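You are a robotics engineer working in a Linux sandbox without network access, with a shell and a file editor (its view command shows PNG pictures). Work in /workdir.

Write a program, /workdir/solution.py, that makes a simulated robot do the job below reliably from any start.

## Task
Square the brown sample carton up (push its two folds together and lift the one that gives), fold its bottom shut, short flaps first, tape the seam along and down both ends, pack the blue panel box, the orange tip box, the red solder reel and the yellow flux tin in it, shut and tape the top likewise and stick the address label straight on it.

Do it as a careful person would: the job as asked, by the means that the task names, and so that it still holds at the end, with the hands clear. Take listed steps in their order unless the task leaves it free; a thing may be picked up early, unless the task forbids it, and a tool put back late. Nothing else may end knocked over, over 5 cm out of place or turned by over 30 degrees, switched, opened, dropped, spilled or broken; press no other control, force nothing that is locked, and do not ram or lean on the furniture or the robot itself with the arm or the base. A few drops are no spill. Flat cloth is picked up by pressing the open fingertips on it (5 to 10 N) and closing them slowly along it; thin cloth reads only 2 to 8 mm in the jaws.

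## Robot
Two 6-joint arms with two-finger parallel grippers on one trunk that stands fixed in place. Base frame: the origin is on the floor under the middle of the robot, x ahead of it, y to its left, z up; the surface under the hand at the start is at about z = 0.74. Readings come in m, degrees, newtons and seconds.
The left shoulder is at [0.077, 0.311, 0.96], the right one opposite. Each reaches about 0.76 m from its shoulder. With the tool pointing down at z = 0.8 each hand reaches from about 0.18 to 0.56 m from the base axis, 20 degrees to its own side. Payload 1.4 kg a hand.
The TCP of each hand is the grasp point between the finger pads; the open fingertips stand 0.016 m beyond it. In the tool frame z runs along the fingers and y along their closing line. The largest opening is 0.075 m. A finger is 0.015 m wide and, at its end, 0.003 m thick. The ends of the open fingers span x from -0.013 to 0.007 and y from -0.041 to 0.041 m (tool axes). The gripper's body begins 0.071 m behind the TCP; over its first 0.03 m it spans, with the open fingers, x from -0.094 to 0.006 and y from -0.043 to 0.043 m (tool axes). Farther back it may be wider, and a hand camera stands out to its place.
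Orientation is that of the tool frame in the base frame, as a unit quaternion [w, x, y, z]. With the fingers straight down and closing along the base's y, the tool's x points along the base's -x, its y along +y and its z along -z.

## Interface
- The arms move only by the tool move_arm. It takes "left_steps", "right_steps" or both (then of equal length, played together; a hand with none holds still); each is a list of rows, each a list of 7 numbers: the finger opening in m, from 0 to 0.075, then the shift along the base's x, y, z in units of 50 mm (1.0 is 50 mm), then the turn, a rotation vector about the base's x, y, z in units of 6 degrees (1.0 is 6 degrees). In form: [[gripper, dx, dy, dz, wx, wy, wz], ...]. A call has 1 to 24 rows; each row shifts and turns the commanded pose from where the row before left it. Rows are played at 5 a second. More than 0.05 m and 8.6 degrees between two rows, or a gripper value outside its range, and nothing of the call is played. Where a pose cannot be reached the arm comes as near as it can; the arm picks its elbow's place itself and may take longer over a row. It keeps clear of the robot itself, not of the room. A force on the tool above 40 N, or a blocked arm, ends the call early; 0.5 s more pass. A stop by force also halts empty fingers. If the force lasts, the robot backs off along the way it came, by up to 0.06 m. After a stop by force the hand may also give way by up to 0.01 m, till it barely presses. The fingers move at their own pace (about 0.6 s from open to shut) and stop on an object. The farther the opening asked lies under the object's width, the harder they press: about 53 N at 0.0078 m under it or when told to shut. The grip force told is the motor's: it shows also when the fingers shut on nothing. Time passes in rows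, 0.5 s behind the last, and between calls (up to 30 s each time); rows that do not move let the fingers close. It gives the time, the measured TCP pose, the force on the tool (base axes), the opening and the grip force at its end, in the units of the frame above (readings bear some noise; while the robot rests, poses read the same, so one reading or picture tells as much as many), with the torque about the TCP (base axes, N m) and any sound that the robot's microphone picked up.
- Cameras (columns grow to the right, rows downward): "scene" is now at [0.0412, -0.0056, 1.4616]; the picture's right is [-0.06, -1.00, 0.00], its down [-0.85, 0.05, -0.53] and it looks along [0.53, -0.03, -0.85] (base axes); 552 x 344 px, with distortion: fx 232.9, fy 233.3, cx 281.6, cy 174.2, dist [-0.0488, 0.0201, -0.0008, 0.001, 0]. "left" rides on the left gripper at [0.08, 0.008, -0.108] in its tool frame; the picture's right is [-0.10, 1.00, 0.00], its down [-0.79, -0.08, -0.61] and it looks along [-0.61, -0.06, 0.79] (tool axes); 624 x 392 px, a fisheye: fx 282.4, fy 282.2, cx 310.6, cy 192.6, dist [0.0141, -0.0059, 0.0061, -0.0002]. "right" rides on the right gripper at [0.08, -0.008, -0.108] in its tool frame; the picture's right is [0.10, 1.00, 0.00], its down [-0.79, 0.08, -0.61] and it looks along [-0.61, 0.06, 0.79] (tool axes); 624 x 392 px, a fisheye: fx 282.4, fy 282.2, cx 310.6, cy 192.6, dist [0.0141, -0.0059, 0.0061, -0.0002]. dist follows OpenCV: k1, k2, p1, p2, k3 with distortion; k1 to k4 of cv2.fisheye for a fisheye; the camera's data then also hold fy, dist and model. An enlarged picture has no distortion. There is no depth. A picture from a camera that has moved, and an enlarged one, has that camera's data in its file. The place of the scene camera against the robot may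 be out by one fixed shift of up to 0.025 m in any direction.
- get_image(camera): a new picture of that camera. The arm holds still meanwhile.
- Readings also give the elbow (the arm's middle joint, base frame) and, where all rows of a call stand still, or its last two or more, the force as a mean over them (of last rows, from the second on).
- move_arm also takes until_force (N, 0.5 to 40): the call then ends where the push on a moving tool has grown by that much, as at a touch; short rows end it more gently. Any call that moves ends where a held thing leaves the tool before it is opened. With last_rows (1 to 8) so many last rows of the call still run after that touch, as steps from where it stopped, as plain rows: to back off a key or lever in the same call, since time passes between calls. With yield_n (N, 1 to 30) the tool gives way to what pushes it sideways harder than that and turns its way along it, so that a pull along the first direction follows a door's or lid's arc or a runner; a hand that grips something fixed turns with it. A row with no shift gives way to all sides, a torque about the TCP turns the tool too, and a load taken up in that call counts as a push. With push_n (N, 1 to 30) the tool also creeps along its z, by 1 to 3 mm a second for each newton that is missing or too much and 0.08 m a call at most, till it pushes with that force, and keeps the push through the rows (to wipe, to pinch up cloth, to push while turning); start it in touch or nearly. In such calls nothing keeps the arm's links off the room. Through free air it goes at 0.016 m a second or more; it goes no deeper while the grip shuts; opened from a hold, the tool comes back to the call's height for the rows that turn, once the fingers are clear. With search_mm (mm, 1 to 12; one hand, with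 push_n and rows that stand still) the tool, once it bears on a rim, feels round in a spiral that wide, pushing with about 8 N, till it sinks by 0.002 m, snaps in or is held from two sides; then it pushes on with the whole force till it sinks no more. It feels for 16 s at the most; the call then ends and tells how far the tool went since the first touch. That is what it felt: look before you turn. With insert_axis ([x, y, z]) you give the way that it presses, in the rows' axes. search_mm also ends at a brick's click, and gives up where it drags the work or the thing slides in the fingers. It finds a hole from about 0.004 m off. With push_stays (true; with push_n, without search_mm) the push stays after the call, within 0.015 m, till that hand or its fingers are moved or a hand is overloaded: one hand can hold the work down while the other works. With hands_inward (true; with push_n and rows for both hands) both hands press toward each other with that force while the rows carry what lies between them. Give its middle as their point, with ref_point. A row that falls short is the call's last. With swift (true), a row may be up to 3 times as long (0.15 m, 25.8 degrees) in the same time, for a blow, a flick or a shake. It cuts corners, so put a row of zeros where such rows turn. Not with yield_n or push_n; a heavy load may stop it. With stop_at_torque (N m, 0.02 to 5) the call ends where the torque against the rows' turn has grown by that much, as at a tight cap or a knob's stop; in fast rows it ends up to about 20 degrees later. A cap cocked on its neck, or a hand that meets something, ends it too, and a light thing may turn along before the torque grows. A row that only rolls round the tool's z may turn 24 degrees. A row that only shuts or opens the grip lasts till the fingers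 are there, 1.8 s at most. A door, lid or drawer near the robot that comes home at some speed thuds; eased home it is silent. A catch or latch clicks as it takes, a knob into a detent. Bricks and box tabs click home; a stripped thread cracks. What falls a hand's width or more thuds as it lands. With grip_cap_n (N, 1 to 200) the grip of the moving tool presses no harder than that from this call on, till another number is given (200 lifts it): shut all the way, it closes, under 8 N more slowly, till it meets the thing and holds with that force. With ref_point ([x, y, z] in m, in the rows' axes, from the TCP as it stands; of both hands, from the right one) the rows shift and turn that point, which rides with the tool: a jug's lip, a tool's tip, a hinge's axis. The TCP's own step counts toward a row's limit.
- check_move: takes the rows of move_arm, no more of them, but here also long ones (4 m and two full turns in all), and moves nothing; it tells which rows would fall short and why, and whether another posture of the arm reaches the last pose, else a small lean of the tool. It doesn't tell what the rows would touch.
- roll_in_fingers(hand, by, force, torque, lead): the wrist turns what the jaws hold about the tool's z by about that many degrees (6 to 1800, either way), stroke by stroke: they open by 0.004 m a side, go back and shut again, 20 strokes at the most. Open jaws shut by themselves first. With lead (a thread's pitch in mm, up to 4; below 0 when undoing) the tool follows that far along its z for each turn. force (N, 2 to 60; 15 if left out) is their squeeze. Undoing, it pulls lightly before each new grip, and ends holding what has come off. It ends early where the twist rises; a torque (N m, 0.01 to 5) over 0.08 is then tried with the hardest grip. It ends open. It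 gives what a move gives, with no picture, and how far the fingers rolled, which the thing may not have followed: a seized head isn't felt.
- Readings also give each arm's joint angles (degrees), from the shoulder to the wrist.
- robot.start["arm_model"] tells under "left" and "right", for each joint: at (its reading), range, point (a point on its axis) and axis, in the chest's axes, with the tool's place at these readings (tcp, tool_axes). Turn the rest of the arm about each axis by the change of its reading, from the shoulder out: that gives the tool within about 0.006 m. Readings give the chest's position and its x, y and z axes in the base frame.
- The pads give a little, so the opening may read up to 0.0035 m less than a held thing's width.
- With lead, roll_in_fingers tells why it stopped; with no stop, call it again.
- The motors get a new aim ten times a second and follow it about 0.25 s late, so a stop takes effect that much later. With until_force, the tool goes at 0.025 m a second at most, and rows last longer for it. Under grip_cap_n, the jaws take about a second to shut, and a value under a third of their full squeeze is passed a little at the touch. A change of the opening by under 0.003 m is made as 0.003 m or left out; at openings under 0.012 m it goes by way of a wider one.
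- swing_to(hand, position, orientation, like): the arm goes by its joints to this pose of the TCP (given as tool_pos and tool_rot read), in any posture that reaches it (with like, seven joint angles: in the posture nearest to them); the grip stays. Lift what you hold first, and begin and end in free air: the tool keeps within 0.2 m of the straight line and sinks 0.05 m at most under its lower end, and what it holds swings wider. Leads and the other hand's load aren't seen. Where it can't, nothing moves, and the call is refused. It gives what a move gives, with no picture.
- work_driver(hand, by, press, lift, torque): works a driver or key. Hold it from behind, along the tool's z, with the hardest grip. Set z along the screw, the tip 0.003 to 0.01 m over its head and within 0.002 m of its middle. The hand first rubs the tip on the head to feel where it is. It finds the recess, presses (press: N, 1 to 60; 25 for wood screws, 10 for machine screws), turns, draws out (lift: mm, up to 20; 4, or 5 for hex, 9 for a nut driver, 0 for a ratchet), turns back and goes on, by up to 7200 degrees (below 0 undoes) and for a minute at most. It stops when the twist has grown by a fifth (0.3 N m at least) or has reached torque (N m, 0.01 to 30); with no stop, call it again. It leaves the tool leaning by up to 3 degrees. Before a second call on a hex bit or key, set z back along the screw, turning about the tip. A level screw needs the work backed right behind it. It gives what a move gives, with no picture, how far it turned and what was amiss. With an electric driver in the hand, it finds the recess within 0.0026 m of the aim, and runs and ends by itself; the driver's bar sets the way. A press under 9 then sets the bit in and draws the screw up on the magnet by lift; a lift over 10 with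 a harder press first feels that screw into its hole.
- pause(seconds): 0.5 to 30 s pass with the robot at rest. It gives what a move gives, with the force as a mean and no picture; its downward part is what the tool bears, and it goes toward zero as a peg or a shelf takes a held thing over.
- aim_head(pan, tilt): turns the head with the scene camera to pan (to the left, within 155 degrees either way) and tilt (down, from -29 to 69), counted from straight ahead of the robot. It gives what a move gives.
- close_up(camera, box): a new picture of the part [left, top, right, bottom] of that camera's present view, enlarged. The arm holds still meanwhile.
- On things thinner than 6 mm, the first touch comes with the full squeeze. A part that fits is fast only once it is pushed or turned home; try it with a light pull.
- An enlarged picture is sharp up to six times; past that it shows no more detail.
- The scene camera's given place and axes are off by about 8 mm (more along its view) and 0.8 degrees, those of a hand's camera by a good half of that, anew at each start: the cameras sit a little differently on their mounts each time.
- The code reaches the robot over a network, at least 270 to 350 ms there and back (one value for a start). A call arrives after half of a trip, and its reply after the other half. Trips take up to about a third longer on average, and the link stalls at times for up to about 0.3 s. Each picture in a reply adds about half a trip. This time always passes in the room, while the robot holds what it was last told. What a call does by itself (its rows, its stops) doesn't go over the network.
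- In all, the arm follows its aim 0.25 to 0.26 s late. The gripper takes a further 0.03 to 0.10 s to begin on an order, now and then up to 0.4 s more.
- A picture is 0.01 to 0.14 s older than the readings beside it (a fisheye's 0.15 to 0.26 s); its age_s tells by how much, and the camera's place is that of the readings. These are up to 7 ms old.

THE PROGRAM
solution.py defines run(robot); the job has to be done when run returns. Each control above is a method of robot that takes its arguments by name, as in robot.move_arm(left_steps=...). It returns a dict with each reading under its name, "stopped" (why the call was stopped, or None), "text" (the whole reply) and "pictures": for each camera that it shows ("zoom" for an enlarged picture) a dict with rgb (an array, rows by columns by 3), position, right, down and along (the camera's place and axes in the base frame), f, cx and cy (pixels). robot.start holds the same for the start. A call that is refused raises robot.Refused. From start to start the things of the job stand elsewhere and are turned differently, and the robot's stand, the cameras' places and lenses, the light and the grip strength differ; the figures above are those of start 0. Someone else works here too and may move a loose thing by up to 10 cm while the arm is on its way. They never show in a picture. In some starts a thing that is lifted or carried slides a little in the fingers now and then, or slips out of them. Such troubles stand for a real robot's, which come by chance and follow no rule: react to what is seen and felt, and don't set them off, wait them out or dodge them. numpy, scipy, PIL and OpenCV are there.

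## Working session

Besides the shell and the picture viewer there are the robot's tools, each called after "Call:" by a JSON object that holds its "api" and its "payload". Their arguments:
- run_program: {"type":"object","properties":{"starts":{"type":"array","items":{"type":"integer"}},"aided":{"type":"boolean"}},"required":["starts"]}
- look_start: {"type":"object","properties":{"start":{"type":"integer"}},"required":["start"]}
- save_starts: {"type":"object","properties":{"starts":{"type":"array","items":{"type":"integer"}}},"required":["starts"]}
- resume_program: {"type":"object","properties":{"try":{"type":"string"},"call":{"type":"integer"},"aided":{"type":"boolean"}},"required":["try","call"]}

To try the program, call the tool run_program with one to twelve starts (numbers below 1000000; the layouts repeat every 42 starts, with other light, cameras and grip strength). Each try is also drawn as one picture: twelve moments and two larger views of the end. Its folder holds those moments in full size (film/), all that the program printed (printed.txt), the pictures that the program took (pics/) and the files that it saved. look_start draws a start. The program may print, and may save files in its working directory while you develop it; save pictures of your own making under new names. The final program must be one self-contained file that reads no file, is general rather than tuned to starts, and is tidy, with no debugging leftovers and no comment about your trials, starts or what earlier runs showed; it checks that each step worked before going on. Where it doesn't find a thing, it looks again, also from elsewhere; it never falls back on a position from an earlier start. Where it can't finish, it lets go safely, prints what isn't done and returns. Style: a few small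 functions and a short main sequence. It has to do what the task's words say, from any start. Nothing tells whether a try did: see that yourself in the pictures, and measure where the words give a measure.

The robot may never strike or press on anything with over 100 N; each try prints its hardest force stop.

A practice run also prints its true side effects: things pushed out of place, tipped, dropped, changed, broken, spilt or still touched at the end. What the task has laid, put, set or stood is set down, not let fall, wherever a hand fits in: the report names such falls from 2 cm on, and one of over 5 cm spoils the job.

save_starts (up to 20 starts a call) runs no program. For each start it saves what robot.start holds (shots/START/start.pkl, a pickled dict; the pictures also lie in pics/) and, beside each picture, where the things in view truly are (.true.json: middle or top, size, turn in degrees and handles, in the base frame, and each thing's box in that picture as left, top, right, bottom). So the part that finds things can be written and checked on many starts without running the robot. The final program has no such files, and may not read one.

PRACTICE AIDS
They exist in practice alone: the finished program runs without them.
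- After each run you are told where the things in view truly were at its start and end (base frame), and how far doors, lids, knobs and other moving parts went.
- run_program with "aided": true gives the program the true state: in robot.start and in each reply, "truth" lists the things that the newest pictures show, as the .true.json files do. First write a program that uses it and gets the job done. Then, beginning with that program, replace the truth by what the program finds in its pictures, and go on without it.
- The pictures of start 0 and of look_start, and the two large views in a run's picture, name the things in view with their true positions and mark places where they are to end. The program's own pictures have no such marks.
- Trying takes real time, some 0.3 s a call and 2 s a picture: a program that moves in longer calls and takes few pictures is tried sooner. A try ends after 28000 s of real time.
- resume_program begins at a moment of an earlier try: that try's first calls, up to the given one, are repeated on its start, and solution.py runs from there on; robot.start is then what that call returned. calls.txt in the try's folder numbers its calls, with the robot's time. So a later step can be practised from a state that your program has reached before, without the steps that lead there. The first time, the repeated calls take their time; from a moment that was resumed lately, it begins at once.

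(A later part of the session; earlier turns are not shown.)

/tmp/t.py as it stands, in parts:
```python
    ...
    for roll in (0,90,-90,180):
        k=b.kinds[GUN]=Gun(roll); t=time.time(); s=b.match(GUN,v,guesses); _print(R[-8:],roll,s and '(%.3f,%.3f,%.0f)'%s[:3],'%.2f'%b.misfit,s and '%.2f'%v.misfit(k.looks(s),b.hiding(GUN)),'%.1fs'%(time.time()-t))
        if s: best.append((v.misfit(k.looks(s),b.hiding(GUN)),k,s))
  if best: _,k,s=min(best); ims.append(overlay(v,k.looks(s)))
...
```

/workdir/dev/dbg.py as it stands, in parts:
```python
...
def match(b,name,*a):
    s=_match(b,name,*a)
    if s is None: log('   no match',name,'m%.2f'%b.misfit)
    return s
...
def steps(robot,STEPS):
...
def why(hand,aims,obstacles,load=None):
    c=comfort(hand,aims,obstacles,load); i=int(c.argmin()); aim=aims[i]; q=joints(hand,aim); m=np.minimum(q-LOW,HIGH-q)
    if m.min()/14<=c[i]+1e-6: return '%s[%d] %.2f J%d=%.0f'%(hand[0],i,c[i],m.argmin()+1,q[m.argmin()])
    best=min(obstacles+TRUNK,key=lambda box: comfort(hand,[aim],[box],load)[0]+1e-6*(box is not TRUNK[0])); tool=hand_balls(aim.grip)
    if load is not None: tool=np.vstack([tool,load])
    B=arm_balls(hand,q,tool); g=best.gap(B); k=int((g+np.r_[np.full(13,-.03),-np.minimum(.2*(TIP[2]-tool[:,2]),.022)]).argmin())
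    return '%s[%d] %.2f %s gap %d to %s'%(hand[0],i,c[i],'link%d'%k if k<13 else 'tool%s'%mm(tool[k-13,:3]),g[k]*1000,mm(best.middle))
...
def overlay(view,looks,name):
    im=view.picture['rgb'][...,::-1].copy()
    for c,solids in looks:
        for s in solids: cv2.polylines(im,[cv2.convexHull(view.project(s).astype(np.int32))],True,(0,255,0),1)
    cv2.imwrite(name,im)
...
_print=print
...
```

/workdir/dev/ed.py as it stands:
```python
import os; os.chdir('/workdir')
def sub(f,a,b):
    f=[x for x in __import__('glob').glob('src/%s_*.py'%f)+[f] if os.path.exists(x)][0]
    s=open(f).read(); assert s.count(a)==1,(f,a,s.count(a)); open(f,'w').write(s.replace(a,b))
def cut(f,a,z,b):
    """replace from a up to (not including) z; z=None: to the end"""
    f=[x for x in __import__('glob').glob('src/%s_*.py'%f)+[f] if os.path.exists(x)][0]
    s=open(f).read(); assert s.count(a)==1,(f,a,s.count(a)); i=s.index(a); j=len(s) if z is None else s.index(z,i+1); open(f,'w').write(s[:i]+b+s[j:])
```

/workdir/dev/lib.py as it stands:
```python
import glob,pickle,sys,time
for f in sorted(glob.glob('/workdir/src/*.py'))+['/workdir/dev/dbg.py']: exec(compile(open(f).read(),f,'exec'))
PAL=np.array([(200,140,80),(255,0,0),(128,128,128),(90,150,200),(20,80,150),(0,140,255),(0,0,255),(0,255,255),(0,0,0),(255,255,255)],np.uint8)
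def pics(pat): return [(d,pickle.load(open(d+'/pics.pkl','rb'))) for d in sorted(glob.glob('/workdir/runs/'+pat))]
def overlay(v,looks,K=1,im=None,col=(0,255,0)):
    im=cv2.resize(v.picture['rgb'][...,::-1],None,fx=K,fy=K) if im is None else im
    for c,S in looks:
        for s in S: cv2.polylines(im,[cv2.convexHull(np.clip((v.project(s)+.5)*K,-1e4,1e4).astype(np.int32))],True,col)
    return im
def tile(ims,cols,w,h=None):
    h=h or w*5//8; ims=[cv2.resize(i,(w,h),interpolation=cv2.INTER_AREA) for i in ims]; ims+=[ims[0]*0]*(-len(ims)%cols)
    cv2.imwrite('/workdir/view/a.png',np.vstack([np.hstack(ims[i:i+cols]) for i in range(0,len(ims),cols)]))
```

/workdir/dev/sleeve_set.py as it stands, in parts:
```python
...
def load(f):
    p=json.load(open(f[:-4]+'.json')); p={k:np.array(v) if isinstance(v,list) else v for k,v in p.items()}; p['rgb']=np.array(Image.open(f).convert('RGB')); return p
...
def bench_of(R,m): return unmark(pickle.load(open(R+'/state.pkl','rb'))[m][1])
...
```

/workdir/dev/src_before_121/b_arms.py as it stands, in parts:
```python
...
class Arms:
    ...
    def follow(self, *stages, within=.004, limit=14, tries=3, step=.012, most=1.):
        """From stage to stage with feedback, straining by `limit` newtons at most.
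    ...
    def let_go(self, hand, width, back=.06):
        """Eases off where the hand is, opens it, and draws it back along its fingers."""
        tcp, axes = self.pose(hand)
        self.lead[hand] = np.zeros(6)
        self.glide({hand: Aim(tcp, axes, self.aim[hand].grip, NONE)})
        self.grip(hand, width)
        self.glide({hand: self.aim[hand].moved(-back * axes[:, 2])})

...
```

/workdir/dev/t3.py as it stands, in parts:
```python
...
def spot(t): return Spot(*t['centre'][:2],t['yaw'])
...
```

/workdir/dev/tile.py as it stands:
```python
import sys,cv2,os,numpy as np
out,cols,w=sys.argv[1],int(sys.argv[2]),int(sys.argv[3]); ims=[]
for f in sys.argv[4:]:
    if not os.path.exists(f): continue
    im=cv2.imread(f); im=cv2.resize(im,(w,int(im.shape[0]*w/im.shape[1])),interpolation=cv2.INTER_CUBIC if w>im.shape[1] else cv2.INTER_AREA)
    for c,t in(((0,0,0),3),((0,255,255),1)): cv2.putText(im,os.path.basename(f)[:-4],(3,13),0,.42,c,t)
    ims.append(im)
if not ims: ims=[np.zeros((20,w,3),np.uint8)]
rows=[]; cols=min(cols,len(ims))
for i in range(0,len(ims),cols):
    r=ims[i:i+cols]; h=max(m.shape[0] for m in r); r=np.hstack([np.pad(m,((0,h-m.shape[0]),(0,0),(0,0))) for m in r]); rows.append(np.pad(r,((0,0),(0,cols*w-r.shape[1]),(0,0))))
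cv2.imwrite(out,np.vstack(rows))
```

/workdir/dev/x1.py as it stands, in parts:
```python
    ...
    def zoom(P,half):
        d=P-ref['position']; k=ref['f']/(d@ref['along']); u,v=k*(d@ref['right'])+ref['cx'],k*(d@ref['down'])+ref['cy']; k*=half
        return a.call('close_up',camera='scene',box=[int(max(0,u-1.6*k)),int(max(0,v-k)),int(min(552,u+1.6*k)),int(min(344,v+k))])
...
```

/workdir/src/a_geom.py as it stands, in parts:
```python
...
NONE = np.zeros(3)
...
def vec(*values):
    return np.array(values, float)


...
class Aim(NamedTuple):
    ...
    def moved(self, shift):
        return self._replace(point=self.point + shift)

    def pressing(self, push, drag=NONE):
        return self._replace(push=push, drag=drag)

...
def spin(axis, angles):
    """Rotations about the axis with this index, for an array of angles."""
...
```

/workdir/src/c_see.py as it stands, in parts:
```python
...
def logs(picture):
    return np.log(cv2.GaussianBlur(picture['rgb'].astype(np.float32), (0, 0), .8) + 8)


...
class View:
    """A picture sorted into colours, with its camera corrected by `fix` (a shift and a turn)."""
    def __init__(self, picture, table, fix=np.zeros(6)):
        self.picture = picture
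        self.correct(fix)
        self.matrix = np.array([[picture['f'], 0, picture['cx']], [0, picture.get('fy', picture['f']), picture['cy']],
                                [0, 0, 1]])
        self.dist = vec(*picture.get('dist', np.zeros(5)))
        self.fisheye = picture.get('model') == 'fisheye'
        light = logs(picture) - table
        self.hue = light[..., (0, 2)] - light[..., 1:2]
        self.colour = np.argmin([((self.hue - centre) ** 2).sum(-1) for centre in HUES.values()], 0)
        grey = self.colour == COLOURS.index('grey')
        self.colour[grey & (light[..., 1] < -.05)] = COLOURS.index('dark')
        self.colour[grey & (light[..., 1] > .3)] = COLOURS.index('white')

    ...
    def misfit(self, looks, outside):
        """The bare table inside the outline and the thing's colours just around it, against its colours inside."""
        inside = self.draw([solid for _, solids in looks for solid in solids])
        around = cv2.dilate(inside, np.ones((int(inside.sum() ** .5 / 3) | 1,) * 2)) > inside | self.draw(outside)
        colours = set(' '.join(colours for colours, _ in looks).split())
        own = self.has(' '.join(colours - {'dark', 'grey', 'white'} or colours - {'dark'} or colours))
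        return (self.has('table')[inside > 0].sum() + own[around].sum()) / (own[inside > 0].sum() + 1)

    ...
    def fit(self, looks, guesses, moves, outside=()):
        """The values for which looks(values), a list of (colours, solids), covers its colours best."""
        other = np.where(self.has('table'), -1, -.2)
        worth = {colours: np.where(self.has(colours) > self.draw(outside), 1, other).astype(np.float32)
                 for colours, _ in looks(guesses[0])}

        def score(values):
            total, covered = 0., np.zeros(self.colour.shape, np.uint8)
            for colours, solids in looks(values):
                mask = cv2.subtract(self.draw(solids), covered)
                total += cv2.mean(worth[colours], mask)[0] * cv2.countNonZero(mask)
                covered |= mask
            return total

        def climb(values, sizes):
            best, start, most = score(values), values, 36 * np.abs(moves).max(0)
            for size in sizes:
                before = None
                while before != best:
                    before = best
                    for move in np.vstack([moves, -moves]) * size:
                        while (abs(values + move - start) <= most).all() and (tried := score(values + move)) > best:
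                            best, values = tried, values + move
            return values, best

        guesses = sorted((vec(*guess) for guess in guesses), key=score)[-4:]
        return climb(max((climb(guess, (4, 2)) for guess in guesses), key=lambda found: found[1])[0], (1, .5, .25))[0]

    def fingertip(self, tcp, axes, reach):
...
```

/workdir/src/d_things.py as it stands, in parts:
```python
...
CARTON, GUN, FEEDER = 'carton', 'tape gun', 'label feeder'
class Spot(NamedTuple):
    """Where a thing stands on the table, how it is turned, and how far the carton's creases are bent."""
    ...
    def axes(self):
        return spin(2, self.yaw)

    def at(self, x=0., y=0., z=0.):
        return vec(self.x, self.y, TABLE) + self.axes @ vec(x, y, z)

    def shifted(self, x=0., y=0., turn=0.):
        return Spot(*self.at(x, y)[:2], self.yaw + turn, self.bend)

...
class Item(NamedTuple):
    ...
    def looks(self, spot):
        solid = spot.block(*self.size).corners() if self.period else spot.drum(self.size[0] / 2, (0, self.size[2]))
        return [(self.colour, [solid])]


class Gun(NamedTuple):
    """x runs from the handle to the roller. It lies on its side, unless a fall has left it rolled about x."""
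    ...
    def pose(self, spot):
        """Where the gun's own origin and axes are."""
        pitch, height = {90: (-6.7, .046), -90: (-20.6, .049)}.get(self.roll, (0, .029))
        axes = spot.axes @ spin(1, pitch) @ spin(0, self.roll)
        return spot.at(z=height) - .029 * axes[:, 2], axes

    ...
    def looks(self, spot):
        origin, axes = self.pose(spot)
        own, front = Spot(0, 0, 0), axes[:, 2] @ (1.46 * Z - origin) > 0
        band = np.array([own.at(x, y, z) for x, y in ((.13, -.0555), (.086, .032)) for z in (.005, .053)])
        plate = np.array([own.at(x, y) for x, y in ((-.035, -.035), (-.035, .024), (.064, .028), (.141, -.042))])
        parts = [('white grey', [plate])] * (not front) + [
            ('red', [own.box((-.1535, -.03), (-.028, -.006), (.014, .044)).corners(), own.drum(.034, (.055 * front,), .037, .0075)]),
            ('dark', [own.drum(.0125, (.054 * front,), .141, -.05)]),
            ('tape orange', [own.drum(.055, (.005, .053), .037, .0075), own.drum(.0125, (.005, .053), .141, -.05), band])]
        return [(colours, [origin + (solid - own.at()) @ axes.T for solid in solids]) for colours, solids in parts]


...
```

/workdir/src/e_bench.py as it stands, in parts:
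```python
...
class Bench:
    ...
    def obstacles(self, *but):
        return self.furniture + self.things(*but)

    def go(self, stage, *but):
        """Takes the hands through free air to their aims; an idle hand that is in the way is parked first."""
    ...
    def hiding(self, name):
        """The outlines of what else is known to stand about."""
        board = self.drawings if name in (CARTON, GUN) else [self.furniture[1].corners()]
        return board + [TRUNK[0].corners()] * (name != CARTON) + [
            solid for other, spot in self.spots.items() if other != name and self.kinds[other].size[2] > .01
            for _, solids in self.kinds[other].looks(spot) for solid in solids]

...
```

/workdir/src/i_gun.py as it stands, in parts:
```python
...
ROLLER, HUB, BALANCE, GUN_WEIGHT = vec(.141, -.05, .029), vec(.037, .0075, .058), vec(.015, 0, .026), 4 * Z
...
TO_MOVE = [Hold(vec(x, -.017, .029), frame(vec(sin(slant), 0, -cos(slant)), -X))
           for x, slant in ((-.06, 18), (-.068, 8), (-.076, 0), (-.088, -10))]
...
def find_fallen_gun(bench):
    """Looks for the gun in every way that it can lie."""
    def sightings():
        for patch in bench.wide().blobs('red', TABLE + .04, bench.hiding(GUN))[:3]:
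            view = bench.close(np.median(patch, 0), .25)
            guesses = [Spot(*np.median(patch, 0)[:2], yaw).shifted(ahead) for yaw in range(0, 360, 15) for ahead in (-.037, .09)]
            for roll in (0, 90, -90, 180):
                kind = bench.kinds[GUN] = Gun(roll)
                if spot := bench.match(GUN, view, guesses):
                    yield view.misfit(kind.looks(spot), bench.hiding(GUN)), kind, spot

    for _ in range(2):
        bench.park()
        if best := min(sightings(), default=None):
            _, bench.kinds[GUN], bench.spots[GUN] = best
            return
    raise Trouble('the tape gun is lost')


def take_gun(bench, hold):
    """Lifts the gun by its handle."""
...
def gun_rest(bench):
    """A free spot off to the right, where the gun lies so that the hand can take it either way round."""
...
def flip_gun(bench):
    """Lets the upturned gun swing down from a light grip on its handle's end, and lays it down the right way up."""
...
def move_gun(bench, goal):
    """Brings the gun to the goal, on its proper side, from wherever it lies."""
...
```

View /workdir/view/a.png

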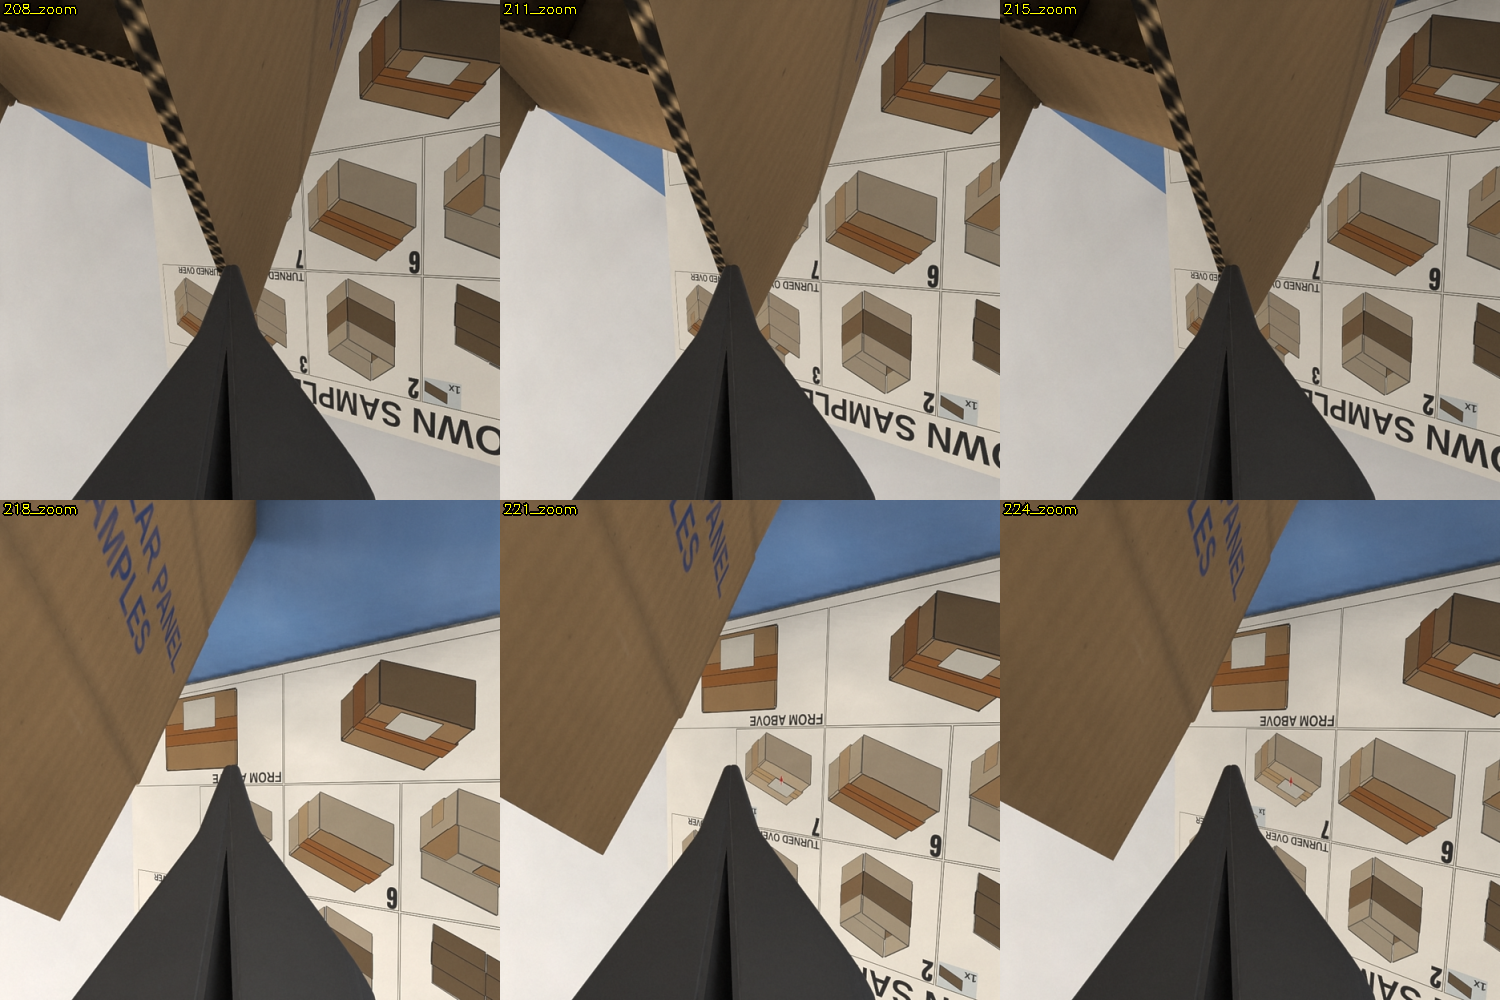

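```bash
cd /workdir; cat > /tmp/e.py <<'E'
exec(open('/workdir/dev/ed.py').read())
sub('d',"""[('white grey', [plate])] * (not front) + [
""","""[
            ('white grey', [plate] * (not front)),
""")
sub('c',"""        return climb(max((climb(guess, (4, 2)) for guess in guesses), key=lambda found: found[1])[0], (1, .5, .25))[0]
""","""        rough, _ = max((climb(guess, (4, 2)) for guess in guesses), key=lambda found: found[1])
        values, self.cover = climb(rough, (1, .5, .25))
        return values
""")
sub('c',"""        light = logs(picture) - table
""","""        self.cover = 0.                                 # how many pixels speak for the last fit
        light = logs(picture) - table
""")
sub('i',"""                if spot := bench.match(GUN, view, guesses):
                    yield view.misfit(kind.looks(spot), bench.hiding(GUN)), kind, spot
""","""                if (spot := bench.match(GUN, view, guesses)) and spot.x > bench.near and spot.y > bench.right:
                    yield view.cover, kind, spot
""")
sub('i','best := min(','best := max(')
E
python3 /tmp/e.py; sed -i "s/s and '%.2f'%v.misfit(k.looks(s),b.hiding(GUN))/int(v.cover)/; s/best.append((v.misfit(k.looks(s),b.hiding(GUN)),/best.append((-v.cover,/" /tmp/t.py; python3 /tmp/t.py
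```

```text
3_start0 0 (0.138,-0.650,206) 0.17 1710 0.4s
3_start0 90 None 0.58 3222 0.2s
3_start0 -90 (0.158,-0.593,194) 0.12 3487 0.2s
3_start0 180 None 0.81 6230 0.2s
3_start0 0 None 0.50 644 0.2s
3_start0 90 None 0.50 3245 0.3s
3_start0 -90 None 1.03 5522 0.2s
3_start0 180 None 0.45 5685 0.2s
0_start9 0 None 0.74 -663 0.2s
0_start9 90 None 2.17 2370 0.2s
0_start9 -90 (0.669,-0.258,144) 0.02 4997 0.2s
0_start9 180 None 0.70 2986 0.2s
```

View /workdir/view/a.png

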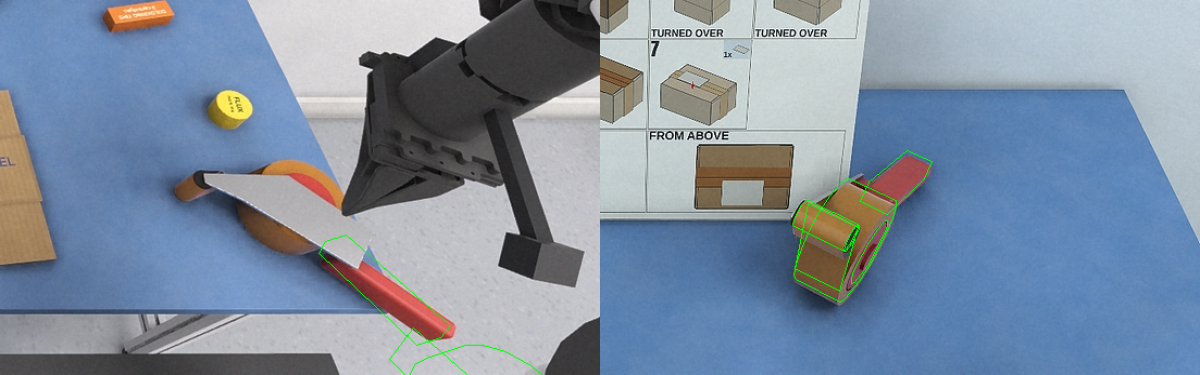

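```bash
cd /workdir; cat > /tmp/t2.py <<'E'
exec(open('/workdir/dev/sleeve_set.py').read())
log=lambda *a:None
R='/workdir/runs/123_start0'; b=bench_of('/workdir/runs/110_start0','survey'); b.spots.pop(GUN); b.drawings=[]
key=lambda f:int(f.split('/')[-1].split('_')[0])
v=View(load(sorted(glob.glob(R+'/pics/*zoom.png'),key=key)[-1]),b.tables['scene'],b.fix); k=Gun(180); s=Spot(.31,-.535,48)
r=v.fit(lambda x:k.looks(Spot(*x)),[s],np.array([(.002,0,0,0),(0,.002,0,0),(0,0,.67,0)]),[]); _print(r,v.cover,v.misfit(k.looks(Spot(*r)),[]))
im=np.array([(200,140,80),(255,0,0),(255,200,150),(128,128,128),(90,150,200),(20,80,150),(0,140,255),(0,0,255),(200,150,255),(0,255,255),(0,0,0),(255,255,255)],np.uint8)[v.colour]
tile([overlay(v,k.looks(Spot(*r))),overlay(v,k.looks(Spot(*r)),im=im)],2,700)
E
python3 /tmp/t2.py
```

```text
[ 0.3095 -0.532  46.995   0.    ] 7934.999988242984 0.17103984450923226
```

View /workdir/view/a.png

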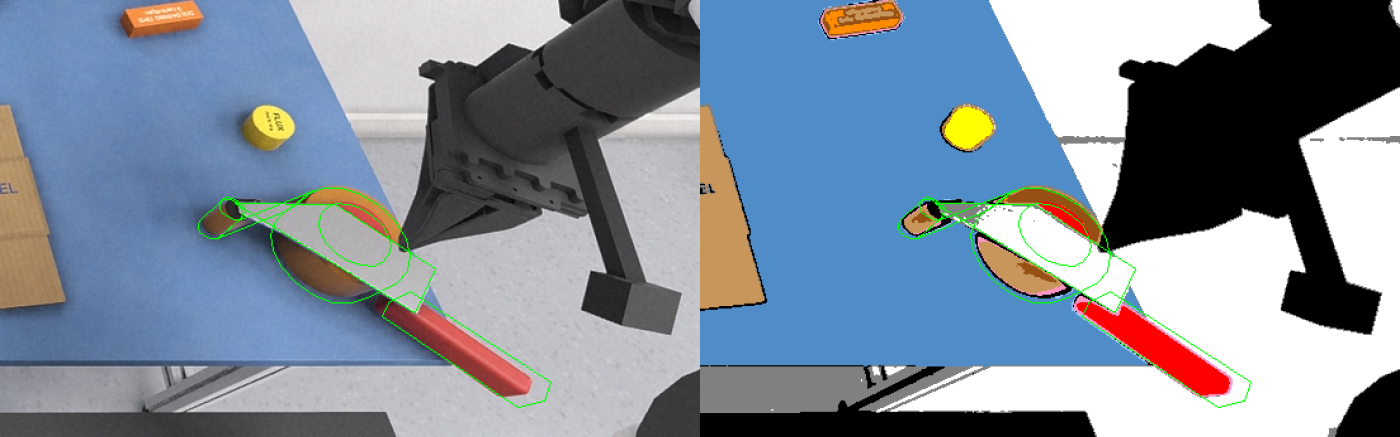

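```bash
cd /workdir; cat > /tmp/e.py <<'E'
exec(open('/workdir/dev/ed.py').read())
sub('i',"""for ahead in (-.037, .09)]
""","""for ahead in (-.037, .09)]
            guesses = [guess for guess in guesses if guess.x > bench.near and guess.y > bench.right]
""")
sub('i',"""                if (spot := bench.match(GUN, view, guesses)) and spot.x > bench.near and spot.y > bench.right:
""","""                if spot := guesses and bench.match(GUN, view, guesses):
""")
E
python3 /tmp/e.py; cat > dev/y1.py <<'E'
def t1(b):
    b.gun_rest=gun_rest(b); move_gun(b,b.gun_rest)
    s=b.spots[GUN]; b.spots[GUN]=s.shifted(0,-.034)
    flip_gun(b)
    move_gun(b,b.gun_rest)
    # stand it on its edge
    h=TO_MOVE[1]; take_gun(b,h); s=Spot(.42,-.33,-20); k=Gun(-90); o,ax=k.pose(s)
    for sg in (Spot(.45,-.3,75),):
        o,ax=Gun(-90).pose(sg); ax=sg.axes@spin(1,5)@spin(0,-75)
        aim=h.aim(sg.at(z=.062),ax,vec(.037,.0075,.029)); log(why('right',[aim],b.obstacles(CARTON)))
        b.go({'right':aim.moved(.06*Z)}); b.arms.follow({'right':aim.pressing(NONE,GUN_WEIGHT)}); b.arms.let_go('right',.06,.08); del b.arms.load['right']
    find_fallen_gun(b); move_gun(b,b.gun_rest)
def run(robot): steps(robot,[('survey',0),('t',t1)])
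E
dev/res "110_start0:survey" dev/y1.py
```

```text
runs/110_start0 survey call 32
22:17:40
```

Call:
{"api": "resume_program", "payload": {"try": "110_start0", "call": 32}}

```text
start 0: the program ran to its end; ended at 298 s after 118 calls; force stops 0; side effects: none; picture: runs/124_start0/film.png
truly, at the start (base frame, m): brown sample carton middle [0.383, 0.045, 0.742], turned -84.0 degrees; blue panel box middle [0.605, 0.133, 0.759], turned -42.0 degrees; brown sample carton inside top [0.341, 0.041, 0.818], turned -84.0 degrees; orange tip box middle [0.675, -0.425, 0.752], turned 100.0 degrees; red solder reel middle [0.546, 0.259, 0.756], turned 84.0 degrees; yellow flux tin middle [0.498, -0.507, 0.755], turned 174.0 degrees; address label middle [0.324, 0.3, 0.815], turned -103.0 degrees; label feeder middle [0.356, 0.293, 0.777], turned -103.0 degrees; red tape gun middle [0.419, -0.306, 0.769], turned 10.0 degrees; brown sample carton right bottom flap middle [0.32, -0.148, 0.744], turned to -0.0 degrees (shut 90.0, open 0.0); brown sample carton back bottom flap middle [0.313, -0.113, 0.751], turned to 0.0 degrees (shut 90.0, open 0.0); brown sample carton right wall middle [0.402, -0.139, 0.744], turned to 2.0 degrees (shut 90.0, open 0.0)
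truly, at the end (base frame, m): brown sample carton middle [0.383, 0.045, 0.742], turned -84.0 degrees; blue panel box middle [0.605, 0.133, 0.759], turned -42.0 degrees; brown sample carton inside top [0.341, 0.041, 0.818], turned -84.0 degrees; orange tip box middle [0.675, -0.425, 0.752], turned 100.0 degrees; red solder reel middle [0.546, 0.259, 0.756], turned 84.0 degrees; yellow flux tin middle [0.498, -0.507, 0.755], turned 174.0 degrees; address label middle [0.324, 0.3, 0.815], turned -103.0 degrees; red tape gun middle [0.282, -0.526, 0.769], turned 52.0 degrees; label feeder middle [0.356, 0.293, 0.777], turned -103.0 degrees; brown sample carton left bottom flap middle [0.297, 0.071, 0.748], turned to 0.0 degrees (shut 90.0, open 0.0); brown sample carton left wall middle [0.379, 0.08, 0.748], turned to 2.0 degrees (shut 90.0, open 0.0); brown sample carton front bottom flap middle [0.297, 0.036, 0.742], turned to 0.0 degrees (shut 90.0, open 0.0)
truly, parts that move: brown sample carton right bottom flap turns from 90 (shut) to 0 (open) degrees: -0 at the start, -0 to -0 on the way, -0 at the end; brown sample carton back bottom flap turns from 90 (shut) to 0 (open) degrees: 0 at the start, 0 to 0 on the way, 0 at the end; brown sample carton right wall turns from 90 (shut) to 0 (open) degrees: 2 at the start, 2 to 2 on the way, 2 at the end; brown sample carton back wall turns from 90 (shut) to 0 (open) degrees: 178 at the start, 178 to 178 on the way, 178 at the end; brown sample carton left bottom flap turns from 90 (shut) to 0 (open) degrees: 0 at the start, 0 to 0 on the way, 0 at the end; brown sample carton left wall turns from 90 (shut) to 0 (open) degrees: 2 at the start, 2 to 2 on the way, 2 at the end; brown sample carton front bottom flap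 turns from 90 (shut) to 0 (open) degrees: 0 at the start, 0 to 0 on the way, 0 at the end; brown sample carton back top flap turns from 90 (shut) to 0 (open) degrees: 0 at the start, 0 to 0 on the way, 0 at the end
```

```bash
cd /workdir; R=$(ls -d runs/* | tail -1); dev/lg ${R#runs/} - 70 | grep -v -E 'find carton|no match'; python3 dev/tile.py view/t.png 3 400 $R/gun*.png
```

```text
runs/124_start0
#35 t=54 find gun (0.415,-0.299,10,0) m0.04
 handle seen -12
#49 t=77 find gun (0.279,-0.516,53,0) m0.02
 PRINT fallen gun Gun(roll=180) (0.314,-0.527,47,0) None None None
 PRINT fallen gun Gun(roll=0) (0.305,-0.527,41,0) None None None
#95 t=204 find gun (0.305,-0.527,41,0) m0.02
 handle seen -12
#110 t=227 find gun (0.275,-0.520,53,0) m0.02
#112 t=230 find gun (0.275,-0.519,52,0) m0.02
 handle seen -10
r[0] -1.08 J4=-103
 PRINT fallen gun Gun(roll=0) (0.496,-0.377,48,0) None None None
#134 t=272 find gun (0.496,-0.376,47,0) m0.05
 handle seen -13
#150 t=297 find gun (0.279,-0.516,53,0) m0.02
== t call 150 t=297
real 288 sim 297 calls 150
```

View /workdir/view/t.png

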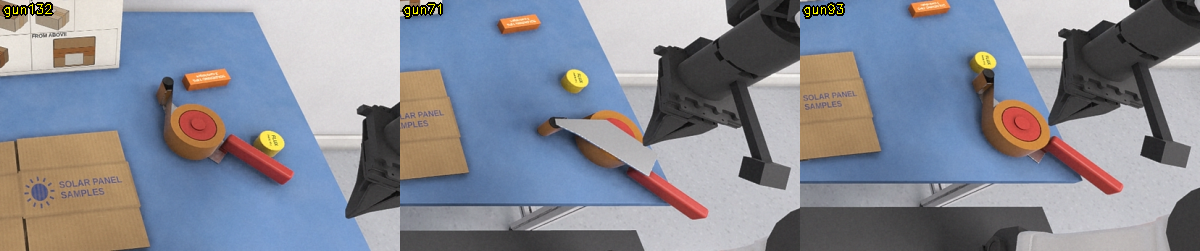

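```bash
cd /workdir && wc -l src/*.py dev/dbg.py dev/x3.py && cat dev/x3.py && cat src/m_main.py && cat dev/sum && ls runs 2>/dev/null | tail -3; ls -d */ | tail -5
```

```text
   284 src/a_geom.py
   219 src/b_arms.py
   171 src/c_see.py
   166 src/d_things.py
   192 src/e_bench.py
   173 src/f_square.py
   166 src/g_carry.py
    82 src/h_flaps.py
   172 src/i_gun.py
   136 src/j_tape.py
   160 src/k_pack.py
   177 src/l_label.py
    52 src/m_main.py
   214 dev/dbg.py
    11 dev/x3.py
  2375 total
NAMES='aside square stand short long tape over pack short2 long2 tape2 label home'.split()
def shots(f):
    def g(b):
        f(b); shot(b,.17)
    return g
_ls=label_skew
def label_skew(b):
    r=_ls(b); t=D.fresh.get('address label'); c=carton_truth(b)
    log('   label skew',r,*(['true',mm((vec(*t['centre'])-c.at())@b.spots[CARTON].axes),'%.1f'%wrap(t['yaw']-D.fresh['C']['yaw'],90)] if t and c else [])); return r
def run(robot):
    steps(robot,[(n,shots(f)) for n,(_,f) in zip(NAMES,STEPS)])


# ---------------------------------------------------------------- the job

def make_room(bench):
    bench.gun_home, bench.gun_rest = bench.spots[GUN], gun_rest(bench)
    move_gun(bench, bench.gun_rest)
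    bench.park()
    clear_behind(bench)
    bench.find(CARTON)


def return_gun(bench):
    """Lays the gun as near to where it was as the hand gets, and drags it the rest of the way."""
    goals = [bench.gun_home._replace(x=bench.gun_home.x + out) for out in np.arange(0, .1, .01)]
    move_gun(bench, next((goal for goal in goals if easiest_hold(bench, goal)[1] > .25), goals[-1]))
    for _ in range(3):
        if norm(shift := bench.gun_home.at() - bench.spots[GUN].at()) > .025:
            drag(bench, GUN, HUB, shift, 12)
    bench.park()


STEPS = [('make room', make_room), ('square the carton up', square_up), ('stand it bottom up', stand_up),
         ('fold the short bottom flaps', fold_short), ('fold the long bottom flaps', fold_long),
         ('tape the bottom', tape_seam), ('turn the carton over', turn_over), ('pack it', pack),
         ('fold the short top flaps', fold_short), ('fold the long top flaps', fold_long),
         ('tape the top', tape_seam), ('stick the label on', stick_label), ('put the tape gun back', return_gun)]


def give_up(bench):
    """Sets down what the hands hold, and takes them clear."""
    arms = bench.arms
    for hand in SIDE:
        with suppress(Trouble, arms.robot.Refused):
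            if arms.load.pop(hand, None) is not None:
                arms.glide({hand: Aim(*arms.pose(hand), 0., NONE).moved(-.25 * Z)}, until_force=8)
            arms.let_go(hand, .06)
    with suppress(Trouble, arms.robot.Refused):
        bench.park()


def run(robot):
    bench = Bench(Arms(robot))
    steps = [('calibrate the camera', Bench.calibrate), ('find all things', Bench.survey), *STEPS]
    for number, (_, step) in enumerate(steps):
        try:
            step(bench)
        except (Trouble, robot.Refused) as trouble:
            give_up(bench)
            print('Stopped because %s. Not done: %s.' % (trouble, ', '.join(what for what, _ in steps[number:])))
            return
    print('The carton is packed, taped and labelled.')
#!/bin/bash
# sum <run prefix> [lines]: marks, warnings and the end of each log
cd /workdir; for d in runs/$1*; do echo "$d: $(grep '^==' $d/log.txt | awk '{printf "%s:%s ",$2,$4}')"; grep -E '^  ! |PRINT|low comfort|taped|in carton|label skew' $d/log.txt | grep -v -E "heard: (snap|rip|snap, rip)'\]" | cut -c1-150 | sed -E 's/ +/ /g; s/move_arm //' | head -${3:-12}; sed -n "$(grep -n '^==' $d/log.txt | tail -1 | cut -d: -f1),\$p" $d/log.txt | grep -v -E '^  ! |^==|^ +(File|D.tag|~|raise|steps|f\(b|\^)|^Traceback|^$' | sed -E 's/ [a-z]{2,3}f=-?[01]\b//g; s/ +/ /g' | cut -c1-140 | tail -${2:-5}; done
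122_start8
123_start0
124_start0
runs/
shots/
src/
start0/
view/
```

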